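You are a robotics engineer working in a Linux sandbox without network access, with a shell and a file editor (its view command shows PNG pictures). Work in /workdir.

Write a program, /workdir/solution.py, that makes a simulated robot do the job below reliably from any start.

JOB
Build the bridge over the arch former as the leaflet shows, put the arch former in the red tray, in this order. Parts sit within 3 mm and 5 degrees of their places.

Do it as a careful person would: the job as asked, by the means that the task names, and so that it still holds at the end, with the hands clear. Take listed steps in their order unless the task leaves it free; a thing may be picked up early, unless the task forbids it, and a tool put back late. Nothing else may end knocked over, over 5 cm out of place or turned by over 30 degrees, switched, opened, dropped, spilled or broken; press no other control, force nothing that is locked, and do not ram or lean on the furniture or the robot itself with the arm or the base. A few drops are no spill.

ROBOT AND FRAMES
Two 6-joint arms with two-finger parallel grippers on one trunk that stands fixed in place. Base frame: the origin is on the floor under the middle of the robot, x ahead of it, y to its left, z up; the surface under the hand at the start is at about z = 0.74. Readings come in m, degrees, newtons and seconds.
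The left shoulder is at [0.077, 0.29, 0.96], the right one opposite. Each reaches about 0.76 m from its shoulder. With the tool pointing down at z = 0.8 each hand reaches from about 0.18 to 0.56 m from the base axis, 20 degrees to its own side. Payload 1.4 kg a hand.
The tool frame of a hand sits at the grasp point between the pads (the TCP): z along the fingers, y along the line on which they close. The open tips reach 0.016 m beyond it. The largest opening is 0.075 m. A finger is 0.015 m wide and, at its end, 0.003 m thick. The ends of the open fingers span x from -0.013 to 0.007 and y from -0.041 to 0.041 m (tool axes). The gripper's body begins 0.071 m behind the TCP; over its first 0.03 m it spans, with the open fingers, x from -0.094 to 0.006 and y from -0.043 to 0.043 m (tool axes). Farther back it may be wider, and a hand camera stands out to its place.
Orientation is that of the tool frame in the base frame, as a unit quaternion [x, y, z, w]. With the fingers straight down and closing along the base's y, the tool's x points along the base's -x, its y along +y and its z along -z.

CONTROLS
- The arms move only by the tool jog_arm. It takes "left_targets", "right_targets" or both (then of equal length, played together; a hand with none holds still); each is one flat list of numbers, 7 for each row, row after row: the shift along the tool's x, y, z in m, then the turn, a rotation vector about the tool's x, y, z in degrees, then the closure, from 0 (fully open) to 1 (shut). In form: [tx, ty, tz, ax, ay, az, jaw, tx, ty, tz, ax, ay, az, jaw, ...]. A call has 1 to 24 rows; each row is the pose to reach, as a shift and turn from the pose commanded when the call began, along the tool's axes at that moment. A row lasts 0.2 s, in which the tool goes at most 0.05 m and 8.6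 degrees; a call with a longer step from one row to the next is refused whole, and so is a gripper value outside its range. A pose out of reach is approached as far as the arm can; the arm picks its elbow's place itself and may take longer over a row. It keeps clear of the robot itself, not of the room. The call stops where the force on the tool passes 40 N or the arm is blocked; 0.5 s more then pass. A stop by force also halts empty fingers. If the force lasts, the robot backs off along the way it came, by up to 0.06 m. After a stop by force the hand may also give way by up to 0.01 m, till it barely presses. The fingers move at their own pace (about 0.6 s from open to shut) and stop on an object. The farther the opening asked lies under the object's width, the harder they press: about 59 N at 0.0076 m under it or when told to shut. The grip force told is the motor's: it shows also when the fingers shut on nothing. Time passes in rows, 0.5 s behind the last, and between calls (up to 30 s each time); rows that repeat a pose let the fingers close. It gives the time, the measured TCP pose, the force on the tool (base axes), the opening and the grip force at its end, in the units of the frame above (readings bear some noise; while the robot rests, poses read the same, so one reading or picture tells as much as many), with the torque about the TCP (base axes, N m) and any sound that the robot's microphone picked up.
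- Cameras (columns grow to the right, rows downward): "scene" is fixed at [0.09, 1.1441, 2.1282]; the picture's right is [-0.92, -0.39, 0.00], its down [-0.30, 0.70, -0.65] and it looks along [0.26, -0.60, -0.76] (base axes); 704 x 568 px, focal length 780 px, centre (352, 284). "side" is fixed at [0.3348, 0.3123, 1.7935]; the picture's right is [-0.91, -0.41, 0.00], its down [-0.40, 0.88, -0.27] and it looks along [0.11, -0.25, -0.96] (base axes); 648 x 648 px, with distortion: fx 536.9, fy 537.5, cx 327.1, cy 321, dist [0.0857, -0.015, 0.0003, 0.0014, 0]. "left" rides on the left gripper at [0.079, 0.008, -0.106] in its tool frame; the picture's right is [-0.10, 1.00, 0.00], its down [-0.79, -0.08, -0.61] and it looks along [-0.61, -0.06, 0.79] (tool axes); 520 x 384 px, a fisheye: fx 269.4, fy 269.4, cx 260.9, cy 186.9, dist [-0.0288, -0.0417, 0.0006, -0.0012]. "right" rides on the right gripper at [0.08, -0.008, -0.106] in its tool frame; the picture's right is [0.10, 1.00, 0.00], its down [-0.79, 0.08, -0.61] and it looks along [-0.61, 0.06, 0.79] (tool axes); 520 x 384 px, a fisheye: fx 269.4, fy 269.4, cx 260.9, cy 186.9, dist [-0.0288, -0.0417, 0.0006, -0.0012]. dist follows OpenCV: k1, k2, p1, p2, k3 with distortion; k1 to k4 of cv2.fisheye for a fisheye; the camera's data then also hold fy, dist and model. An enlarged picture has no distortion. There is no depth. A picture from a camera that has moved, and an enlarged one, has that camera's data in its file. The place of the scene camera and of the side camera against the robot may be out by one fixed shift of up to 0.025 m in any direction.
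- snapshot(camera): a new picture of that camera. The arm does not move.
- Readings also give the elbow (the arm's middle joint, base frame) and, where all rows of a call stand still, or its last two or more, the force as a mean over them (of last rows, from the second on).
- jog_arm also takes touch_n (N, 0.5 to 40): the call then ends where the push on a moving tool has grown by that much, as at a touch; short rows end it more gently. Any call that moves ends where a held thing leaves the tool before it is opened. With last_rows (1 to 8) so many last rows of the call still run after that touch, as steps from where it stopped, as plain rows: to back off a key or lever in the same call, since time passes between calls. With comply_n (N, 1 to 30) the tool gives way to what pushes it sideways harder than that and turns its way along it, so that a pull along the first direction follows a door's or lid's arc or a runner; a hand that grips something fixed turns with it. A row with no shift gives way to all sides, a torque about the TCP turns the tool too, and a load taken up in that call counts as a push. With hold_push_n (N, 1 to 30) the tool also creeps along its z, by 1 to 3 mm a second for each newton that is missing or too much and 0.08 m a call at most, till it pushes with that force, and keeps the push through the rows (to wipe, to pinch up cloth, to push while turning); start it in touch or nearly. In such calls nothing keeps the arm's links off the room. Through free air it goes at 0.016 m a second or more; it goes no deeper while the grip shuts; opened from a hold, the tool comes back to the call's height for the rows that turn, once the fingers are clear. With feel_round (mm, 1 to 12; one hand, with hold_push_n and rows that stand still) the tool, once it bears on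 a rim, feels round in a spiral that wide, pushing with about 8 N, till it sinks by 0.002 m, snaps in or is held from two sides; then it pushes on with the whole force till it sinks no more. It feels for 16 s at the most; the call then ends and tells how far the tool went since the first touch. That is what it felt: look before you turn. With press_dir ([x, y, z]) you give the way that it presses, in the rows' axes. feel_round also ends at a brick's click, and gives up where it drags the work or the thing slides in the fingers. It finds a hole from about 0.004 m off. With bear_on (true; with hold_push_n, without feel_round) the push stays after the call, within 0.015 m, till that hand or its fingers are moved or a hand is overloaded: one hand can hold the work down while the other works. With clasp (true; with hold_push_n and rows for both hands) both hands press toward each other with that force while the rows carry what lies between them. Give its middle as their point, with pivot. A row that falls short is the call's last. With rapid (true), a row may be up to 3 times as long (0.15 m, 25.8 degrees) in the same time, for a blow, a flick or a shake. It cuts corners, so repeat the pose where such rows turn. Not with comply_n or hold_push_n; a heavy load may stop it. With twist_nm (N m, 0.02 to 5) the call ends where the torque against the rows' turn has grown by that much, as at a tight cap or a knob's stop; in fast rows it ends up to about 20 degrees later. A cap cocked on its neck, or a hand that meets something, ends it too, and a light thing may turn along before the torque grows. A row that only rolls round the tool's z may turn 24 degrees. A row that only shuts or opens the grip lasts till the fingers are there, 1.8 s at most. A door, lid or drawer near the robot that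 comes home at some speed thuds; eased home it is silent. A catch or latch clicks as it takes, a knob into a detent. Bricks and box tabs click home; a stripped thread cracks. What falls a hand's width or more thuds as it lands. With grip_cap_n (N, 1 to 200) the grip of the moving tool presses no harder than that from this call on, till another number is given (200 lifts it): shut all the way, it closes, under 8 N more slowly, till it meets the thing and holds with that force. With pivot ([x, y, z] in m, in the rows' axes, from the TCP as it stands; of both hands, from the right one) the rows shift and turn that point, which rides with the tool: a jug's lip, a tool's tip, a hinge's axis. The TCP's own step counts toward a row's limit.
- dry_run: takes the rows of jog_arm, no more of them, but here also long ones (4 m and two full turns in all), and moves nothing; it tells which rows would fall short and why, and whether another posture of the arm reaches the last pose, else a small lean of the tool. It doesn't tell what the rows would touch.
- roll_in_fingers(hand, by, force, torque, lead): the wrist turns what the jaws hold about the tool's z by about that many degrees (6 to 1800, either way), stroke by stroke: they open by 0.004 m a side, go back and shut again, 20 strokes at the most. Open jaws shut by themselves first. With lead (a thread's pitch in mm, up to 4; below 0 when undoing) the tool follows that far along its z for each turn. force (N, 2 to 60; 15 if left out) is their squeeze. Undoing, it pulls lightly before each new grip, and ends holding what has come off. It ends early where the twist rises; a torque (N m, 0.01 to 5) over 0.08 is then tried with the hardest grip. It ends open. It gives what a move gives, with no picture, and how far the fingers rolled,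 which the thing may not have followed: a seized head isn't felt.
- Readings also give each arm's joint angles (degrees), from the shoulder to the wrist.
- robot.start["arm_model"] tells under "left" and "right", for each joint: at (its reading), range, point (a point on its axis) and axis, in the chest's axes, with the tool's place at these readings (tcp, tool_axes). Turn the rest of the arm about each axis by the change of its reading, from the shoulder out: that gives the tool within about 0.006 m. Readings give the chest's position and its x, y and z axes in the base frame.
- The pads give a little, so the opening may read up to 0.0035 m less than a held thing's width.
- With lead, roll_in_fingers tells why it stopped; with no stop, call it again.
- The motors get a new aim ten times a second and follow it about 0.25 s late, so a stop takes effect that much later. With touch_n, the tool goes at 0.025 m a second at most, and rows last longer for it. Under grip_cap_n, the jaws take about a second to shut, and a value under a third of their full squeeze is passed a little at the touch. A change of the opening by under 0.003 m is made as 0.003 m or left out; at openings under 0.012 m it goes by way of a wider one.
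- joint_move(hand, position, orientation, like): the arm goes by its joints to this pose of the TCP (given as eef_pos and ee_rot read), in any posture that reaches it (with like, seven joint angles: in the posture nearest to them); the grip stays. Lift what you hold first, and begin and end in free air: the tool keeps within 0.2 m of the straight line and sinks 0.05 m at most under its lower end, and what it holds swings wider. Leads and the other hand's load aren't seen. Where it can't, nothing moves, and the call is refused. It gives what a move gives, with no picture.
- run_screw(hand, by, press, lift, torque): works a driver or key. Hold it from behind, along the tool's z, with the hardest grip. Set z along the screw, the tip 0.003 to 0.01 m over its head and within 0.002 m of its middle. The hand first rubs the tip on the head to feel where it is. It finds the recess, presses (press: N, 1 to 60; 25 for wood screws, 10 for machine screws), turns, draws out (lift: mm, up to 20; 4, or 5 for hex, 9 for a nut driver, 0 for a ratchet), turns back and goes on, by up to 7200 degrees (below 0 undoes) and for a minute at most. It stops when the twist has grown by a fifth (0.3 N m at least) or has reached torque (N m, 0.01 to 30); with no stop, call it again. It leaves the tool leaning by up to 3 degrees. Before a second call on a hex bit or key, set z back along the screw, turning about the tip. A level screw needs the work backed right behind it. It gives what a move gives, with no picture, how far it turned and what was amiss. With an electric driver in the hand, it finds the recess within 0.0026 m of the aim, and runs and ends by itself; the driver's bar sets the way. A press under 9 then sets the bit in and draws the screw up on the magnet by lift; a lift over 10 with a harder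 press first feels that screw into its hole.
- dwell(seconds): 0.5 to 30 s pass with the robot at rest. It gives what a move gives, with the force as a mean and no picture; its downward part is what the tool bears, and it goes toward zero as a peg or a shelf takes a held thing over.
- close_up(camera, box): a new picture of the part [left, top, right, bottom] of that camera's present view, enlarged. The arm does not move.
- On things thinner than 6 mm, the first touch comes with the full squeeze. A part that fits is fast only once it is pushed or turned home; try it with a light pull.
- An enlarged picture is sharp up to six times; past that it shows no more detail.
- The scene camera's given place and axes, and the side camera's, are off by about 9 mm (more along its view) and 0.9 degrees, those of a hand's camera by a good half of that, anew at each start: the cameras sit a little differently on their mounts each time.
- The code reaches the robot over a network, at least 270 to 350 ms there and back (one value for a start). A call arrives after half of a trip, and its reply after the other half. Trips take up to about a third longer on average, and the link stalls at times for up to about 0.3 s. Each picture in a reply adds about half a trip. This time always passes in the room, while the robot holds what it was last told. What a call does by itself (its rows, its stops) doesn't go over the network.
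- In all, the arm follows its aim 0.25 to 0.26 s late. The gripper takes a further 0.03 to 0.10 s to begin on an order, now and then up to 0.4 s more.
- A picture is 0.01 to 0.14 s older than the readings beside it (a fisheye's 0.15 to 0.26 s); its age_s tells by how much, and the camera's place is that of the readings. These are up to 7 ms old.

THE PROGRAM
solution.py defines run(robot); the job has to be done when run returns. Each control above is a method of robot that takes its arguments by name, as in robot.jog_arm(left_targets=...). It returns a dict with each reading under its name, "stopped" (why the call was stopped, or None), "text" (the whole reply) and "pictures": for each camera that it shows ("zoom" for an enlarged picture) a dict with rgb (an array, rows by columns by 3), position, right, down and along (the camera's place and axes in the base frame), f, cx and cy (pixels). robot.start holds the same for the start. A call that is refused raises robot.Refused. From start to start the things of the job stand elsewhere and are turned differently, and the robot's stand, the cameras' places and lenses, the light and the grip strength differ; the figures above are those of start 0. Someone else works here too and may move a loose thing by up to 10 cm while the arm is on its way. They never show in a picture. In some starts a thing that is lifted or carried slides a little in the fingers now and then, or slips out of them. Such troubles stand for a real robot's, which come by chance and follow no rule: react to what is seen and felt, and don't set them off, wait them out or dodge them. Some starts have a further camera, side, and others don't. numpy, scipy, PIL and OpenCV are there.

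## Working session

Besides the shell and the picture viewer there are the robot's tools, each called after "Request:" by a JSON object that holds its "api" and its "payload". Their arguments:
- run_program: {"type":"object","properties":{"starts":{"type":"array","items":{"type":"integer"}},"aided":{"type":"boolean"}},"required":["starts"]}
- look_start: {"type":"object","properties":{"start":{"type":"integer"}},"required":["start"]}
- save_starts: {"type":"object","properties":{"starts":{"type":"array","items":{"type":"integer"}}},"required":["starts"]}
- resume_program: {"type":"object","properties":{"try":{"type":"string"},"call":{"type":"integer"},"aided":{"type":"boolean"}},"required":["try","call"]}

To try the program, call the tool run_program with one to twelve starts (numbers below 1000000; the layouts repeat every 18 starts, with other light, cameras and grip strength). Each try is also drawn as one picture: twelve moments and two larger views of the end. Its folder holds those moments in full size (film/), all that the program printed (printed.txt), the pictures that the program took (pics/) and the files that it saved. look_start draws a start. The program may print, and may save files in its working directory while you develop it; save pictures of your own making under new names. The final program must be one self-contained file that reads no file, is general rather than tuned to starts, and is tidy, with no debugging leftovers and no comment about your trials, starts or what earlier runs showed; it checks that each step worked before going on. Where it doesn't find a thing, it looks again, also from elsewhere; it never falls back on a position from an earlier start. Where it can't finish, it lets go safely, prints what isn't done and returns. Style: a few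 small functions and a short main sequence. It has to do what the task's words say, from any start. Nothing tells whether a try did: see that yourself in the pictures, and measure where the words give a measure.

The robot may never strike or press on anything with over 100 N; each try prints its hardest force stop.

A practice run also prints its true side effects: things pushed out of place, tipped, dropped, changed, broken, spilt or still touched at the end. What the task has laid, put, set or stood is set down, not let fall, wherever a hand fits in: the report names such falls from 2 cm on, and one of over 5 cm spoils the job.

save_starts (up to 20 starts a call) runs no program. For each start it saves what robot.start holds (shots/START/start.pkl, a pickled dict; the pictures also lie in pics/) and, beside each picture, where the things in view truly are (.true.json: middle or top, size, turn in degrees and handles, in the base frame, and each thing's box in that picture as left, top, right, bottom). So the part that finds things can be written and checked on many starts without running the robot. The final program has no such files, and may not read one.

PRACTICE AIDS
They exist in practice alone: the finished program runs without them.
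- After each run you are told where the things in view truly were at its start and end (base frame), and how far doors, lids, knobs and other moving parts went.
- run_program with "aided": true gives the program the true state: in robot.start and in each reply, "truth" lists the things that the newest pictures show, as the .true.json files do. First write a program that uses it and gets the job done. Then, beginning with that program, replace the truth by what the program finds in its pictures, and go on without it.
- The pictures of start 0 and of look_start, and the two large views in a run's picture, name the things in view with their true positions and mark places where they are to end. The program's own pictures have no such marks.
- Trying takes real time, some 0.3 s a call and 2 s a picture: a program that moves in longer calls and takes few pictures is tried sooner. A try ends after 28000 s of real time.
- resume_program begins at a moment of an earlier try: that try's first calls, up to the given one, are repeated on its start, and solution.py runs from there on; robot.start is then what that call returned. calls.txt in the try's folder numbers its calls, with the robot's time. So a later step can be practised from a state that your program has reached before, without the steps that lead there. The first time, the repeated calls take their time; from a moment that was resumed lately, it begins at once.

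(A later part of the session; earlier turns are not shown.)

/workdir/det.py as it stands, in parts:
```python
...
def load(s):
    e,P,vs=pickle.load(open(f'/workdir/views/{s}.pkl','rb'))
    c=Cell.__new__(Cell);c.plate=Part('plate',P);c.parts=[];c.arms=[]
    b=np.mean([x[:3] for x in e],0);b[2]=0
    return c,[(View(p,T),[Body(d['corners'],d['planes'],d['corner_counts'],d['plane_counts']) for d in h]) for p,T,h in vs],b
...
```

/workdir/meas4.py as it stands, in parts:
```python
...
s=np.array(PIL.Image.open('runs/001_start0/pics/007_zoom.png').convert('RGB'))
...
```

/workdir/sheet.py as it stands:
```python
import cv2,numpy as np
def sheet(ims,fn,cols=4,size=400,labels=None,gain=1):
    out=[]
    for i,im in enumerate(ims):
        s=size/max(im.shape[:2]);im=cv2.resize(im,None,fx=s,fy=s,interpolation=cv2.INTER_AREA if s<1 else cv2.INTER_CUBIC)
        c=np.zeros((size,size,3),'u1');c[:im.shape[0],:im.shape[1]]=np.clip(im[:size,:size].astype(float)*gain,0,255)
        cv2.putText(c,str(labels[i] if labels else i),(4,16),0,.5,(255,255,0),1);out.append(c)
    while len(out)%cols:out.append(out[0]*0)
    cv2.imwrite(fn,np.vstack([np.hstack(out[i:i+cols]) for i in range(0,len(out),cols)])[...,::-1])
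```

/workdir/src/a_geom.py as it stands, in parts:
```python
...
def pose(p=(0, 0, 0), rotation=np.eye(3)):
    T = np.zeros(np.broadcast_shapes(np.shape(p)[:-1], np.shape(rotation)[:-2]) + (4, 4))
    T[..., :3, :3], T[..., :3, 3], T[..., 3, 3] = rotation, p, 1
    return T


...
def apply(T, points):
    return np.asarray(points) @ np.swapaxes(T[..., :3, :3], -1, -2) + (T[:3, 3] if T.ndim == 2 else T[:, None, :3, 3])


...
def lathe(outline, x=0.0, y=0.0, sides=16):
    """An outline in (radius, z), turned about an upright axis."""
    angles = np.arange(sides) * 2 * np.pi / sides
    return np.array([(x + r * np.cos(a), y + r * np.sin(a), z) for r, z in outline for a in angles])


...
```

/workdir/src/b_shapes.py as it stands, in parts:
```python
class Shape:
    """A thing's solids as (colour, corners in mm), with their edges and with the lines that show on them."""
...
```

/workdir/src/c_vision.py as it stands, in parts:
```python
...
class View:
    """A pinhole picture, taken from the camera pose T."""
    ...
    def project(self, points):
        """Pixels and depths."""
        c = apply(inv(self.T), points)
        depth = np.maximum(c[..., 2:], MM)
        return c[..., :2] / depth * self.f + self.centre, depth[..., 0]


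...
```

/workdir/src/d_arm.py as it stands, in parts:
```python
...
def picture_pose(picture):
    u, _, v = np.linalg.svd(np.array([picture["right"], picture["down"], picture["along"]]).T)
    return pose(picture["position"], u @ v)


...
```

View /tmp/s.png

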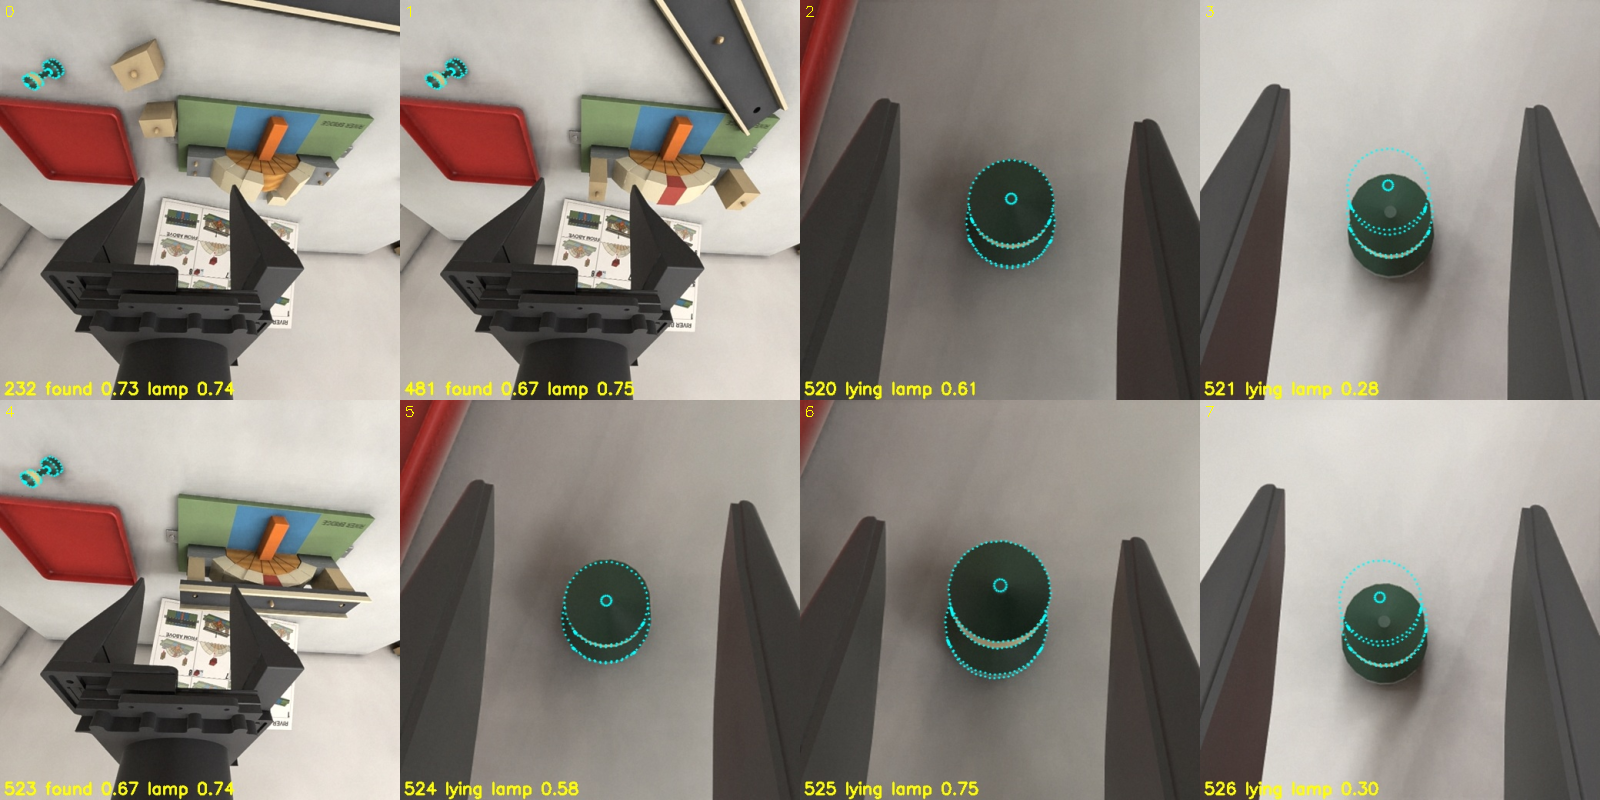

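```bash
cd /workdir && python3 - <<'E'
from lib import *
D=pickle.load(open('runs/004_start0/data.pkl','rb'))
print(type(D),len(D)); print([ (d[0],d[1]) for d in D])
ims=[d[3]['rgb'] for d in D if 'lamp' in str(d[0])]
print(len(ims))
sheet([np.clip(i*1.4,0,255).astype('u1') for i in ims],'/tmp/s.png',min(3,len(ims)),520)
E
cat meas4.py | head -40
```

```text
<class 'list'> 49
[('abutment block', 'right'), ('abutment block', 'right'), ('abutment block', 'right'), ('abutment block', 'right'), ('abutment block', 'right'), ('bridge pier', 'right'), ('bridge pier', 'right'), ('bridge pier', 'right'), ('bridge pier', 'right'), ('bridge pier', 'right'), ('model lamp post', 'right'), ('model lamp post', 'right'), ('model lamp post', 'right'), ('model lamp post', 'right'), ('arch former', 'right'), ('arch former', 'right'), ('road deck', 'right'), ('road deck', 'right'), ('road deck', 'right'), ('road deck', 'right'), ('abutment block', 'scene'), ('arch stone', 'scene'), ('keystone', 'scene'), ('bridge pier', 'scene'), ('road deck', 'scene'), ('model lamp post', 'scene'), ('arch former', 'scene'), ('red tray', 'scene'), ('plate', 'scene'), ('abutment block', 'side'), ('arch stone', 'side'), ('keystone', 'side'), ('bridge pier', 'side'), ('road deck', 'side'), ('model lamp post', 'side'), ('arch former', 'side'), ('red tray', 'side'), ('plate', 'side'), ('arch stone', 'left'), ('arch stone', 'left'), ('arch stone', 'left'), ('arch stone', 'left'), ('arch stone', 'left'), ('gripper', 'right'), ('gripper', 'right'), ('gripper', 'right'), ('gripper', 'right'), ('gripper', 'right'), ('gripper', 'right')]
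6
from meas2 import *
import vis0
gam=2.2
def match2(v,u,n,t,R):
    s=np.arange(-int(2*R)-4,int(2*R)+5)
    g=u[:,None,None]+n[:,None,None]*s[None,:,None,None]+t[:,None,None]*np.array([-3,-1.5,0,1.5,3])[:,None]
    pr=cv2.remap(v.img,g.reshape(len(u),-1,2).astype('f4'),None,cv2.INTER_LINEAR,borderMode=cv2.BORDER_REPLICATE).reshape(len(u),len(s),5,3).mean(2)
    m=pr.mean((1,2),keepdims=True);pr=(pr/m)**gam*m/gam
    G=np.linalg.norm(ndimage.gaussian_filter1d(pr,1.2,axis=1,order=1),axis=2)
    pk=(G[:,1:-1]>=G[:,2:])&(G[:,1:-1]>G[:,:-2]);sc=pk*G[:,1:-1]/(G[:,1:-1]+6)*np.exp(-.5*(s[1:-1]/R)**2)
    k=sc.argmax(1)+1;i=np.arange(len(u));a,b,c=G[i,k-1],G[i,k],G[i,k+1]
    d=s[k]+np.clip(.5*(a-c)/np.minimum(a-2*b+c,-1e-6),-1,1)
    return d,b*b/(b*b+9)*(sc.max(1)>0)
vis0.match=match2
at=lambda x,y,a,z=.74:shift(x,y,z)@turn(Z,a-90)
for gam in (1,2.2):
  print('gamma',gam)
  go(stone,dict(wi=23,wo=31,h=26,L=44),['wi','wo','h'],[38,39,40,41,42],at(.429,.312,-131))
  go(abut,dict(L=65.4,W=44,h=39.2,hs=27.3,ls=23.5,py=18,px=11,r=3,ph=9,c=3,rt=1.5),['L','h','hs','ls','py','px','r','ph'],[1,2,3,4],at(.388,-.18,25))
  go(pier,dict(W=44,t=26,h=56,r=3,ph=9,c=3,rt=1.5),['t','h','r','ph'],[6,7,8,9],at(.437,-.256,-99))
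v=D[41][3]['rgb'];w=D[9][3]['rgb'];a=D[4][3]['rgb']
import PIL.Image
s=np.array(PIL.Image.open('runs/001_start0/pics/007_zoom.png').convert('RGB'))
sheet([v[180:340,170:330][::-1,::-1],w[260:420,180:340][::-1,::-1],a[290:450,120:280][::-1,::-1],s[300:460,150:310],s[160:320,180:340],D[15][3]['rgb'][130:290,0:160]],'pics/v.png',3,560,gain=1.4)
```

View /tmp/s.png

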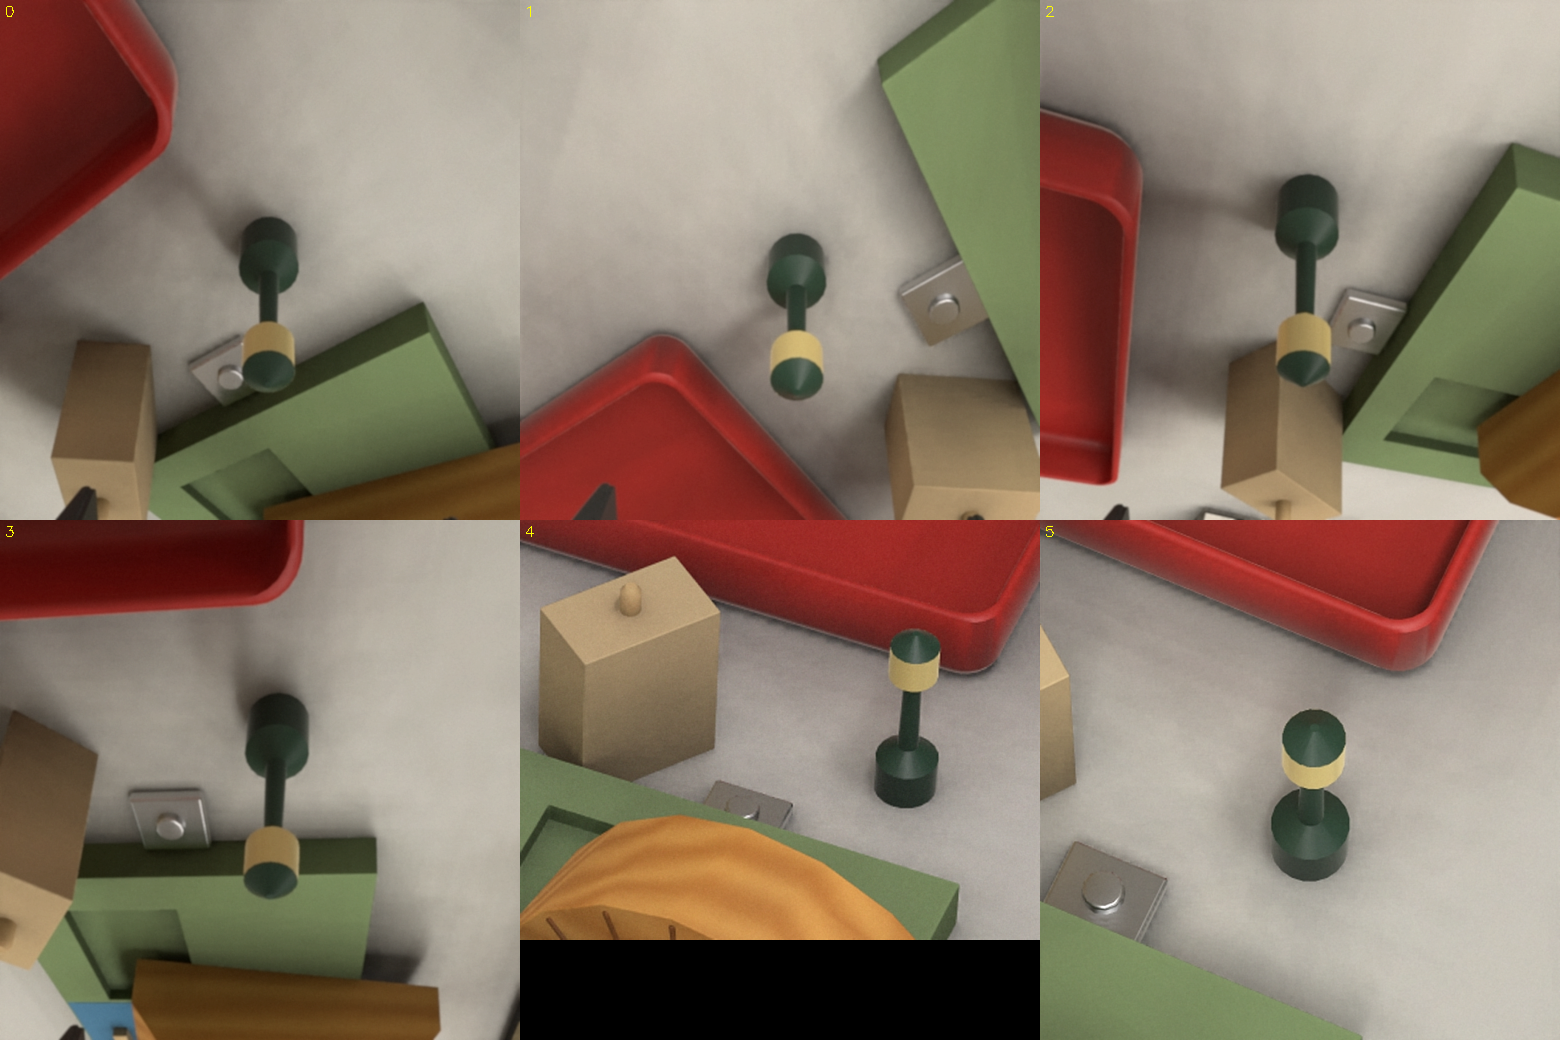

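```bash
cd /workdir && export OMP_NUM_THREADS=1 OPENBLAS_NUM_THREADS=1; python3 - <<'E'
from lib import *
D=pickle.load(open('runs/004_start0/data.pkl','rb'))
def lamp(rb,rh,z1=11.7,z2=16.2,z3=44,z4=55,z5=61,n=24):
    return Shape([("bottle", lathe([(rb, 0), (rb, z1), (2.5, z2)],sides=n)), ("bottle", lathe([(2.5, z2), (2.5, z3)],sides=n)),("", lathe([(rh, z3), (rh, z4), (1.2, z5)],sides=n))])
from scipy.optimize import minimize
V=[]
for d in D:
    if 'lamp' in d[0] and d[1] in('scene','side'):
        v=View(d[3],picture_pose(d[3]));V.append(v)
        T=pose([.518,-.144,.74]);p=v.project(apply(T,[[0,0,.03]]));print(d[1],v.f,p)
        # re-centre the picture on the lamp
        v.centre=v.centre+({'scene':np.array([422,165])*v.size[0]/520,'side':np.array([271,285])*v.size[0]/520}[d[1]]-p[0][0])*(1)
        print('mm per px',1000*p[1]/v.f, v.size)
for v,(y1,y2) in zip(V,((148,255),(230,305))):
    s=v.size[0]/520
    for y in(y1,y2):
        row=v.image[int(y*s)].mean(1);g=abs(ndimage.gaussian_filter1d(v.image[int(y*s)],1.2,axis=0,order=1)).sum(1)
        pk=[i for i in range(2,len(g)-2) if g[i]>g[i-1] and g[i]>=g[i+1] and g[i]>12]
        print(y,[(round(i+.5*(g[i-1]-g[i+1])/(g[i-1]-2*g[i]+g[i+1]),1)) for i in pk])
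E
```

```text
scene 9044.9 (array([[359.16, 286.6 ]]), array([1.91]))
mm per px [0.21] [704 568]
side 6144.1 (array([[328.06, 324.57]]), array([1.12]))
mm per px [0.18] [648 648]
148 [np.float32(25.4), np.float32(87.2), np.float32(566.3), np.float32(627.3), np.float32(631.8), np.float32(637.7)]
255 [np.float32(173.6), np.float32(481.3), np.float32(563.6)]
230 [np.float32(42.1), np.float32(304.8), np.float32(377.5)]
305 [np.float32(287.7), np.float32(385.2)]
```

```bash
cd /workdir && export OMP_NUM_THREADS=1 OPENBLAS_NUM_THREADS=1; python3 - <<'E'
from lib import *
D=pickle.load(open('runs/004_start0/data.pkl','rb'))
for d in D:
    if 'lamp' in d[0] and d[1] in('scene','side'):
        v=View(d[3],picture_pose(d[3]));x0,x1=(540,680) if d[1]=='scene' else (270,400)
        for y in range(*((140,400,8) if d[1]=='scene' else (230,450,8))):
            g=abs(ndimage.gaussian_filter1d(v.image[y-1:y+2].mean(0),1.2,axis=0,order=1)).sum(1)
            pk=[float(i+.5*(g[i-1]-g[i+1])/(g[i-1]-2*g[i]+g[i+1])) for i in range(x0-20,x1) if g[i]>g[i-1] and g[i]>=g[i+1] and g[i]>14]
            if len(pk)>1:print(d[1],y,round(pk[-1]-pk[0],1),end=' | ')
        print(v.project(np.array([[.518,-.144,.746],[.518,-.144,.79]]))[1]/v.f*1000*1000)
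E
```

```text
scene 164 35.0 | scene 180 3.0 | scene 188 8.2 | scene 196 74.7 | scene 204 57.2 | scene 388 5.6 | [213.34 209.65]
side 238 35.0 | side 246 56.7 | side 254 69.6 | side 262 75.9 | side 270 78.9 | side 278 78.4 | side 286 72.6 | side 294 61.8 | side 302 59.0 | side 310 74.0 | side 326 50.4 | side 334 29.3 | side 342 58.3 | side 350 76.8 | side 358 88.3 | side 366 94.3 | side 374 97.6 | side 382 97.6 | side 390 94.4 | side 398 89.1 | side 406 7.0 | side 414 93.7 | side 422 89.4 | side 430 80.6 | side 438 66.7 | side 446 40.0 | [185.88 178.99]
```

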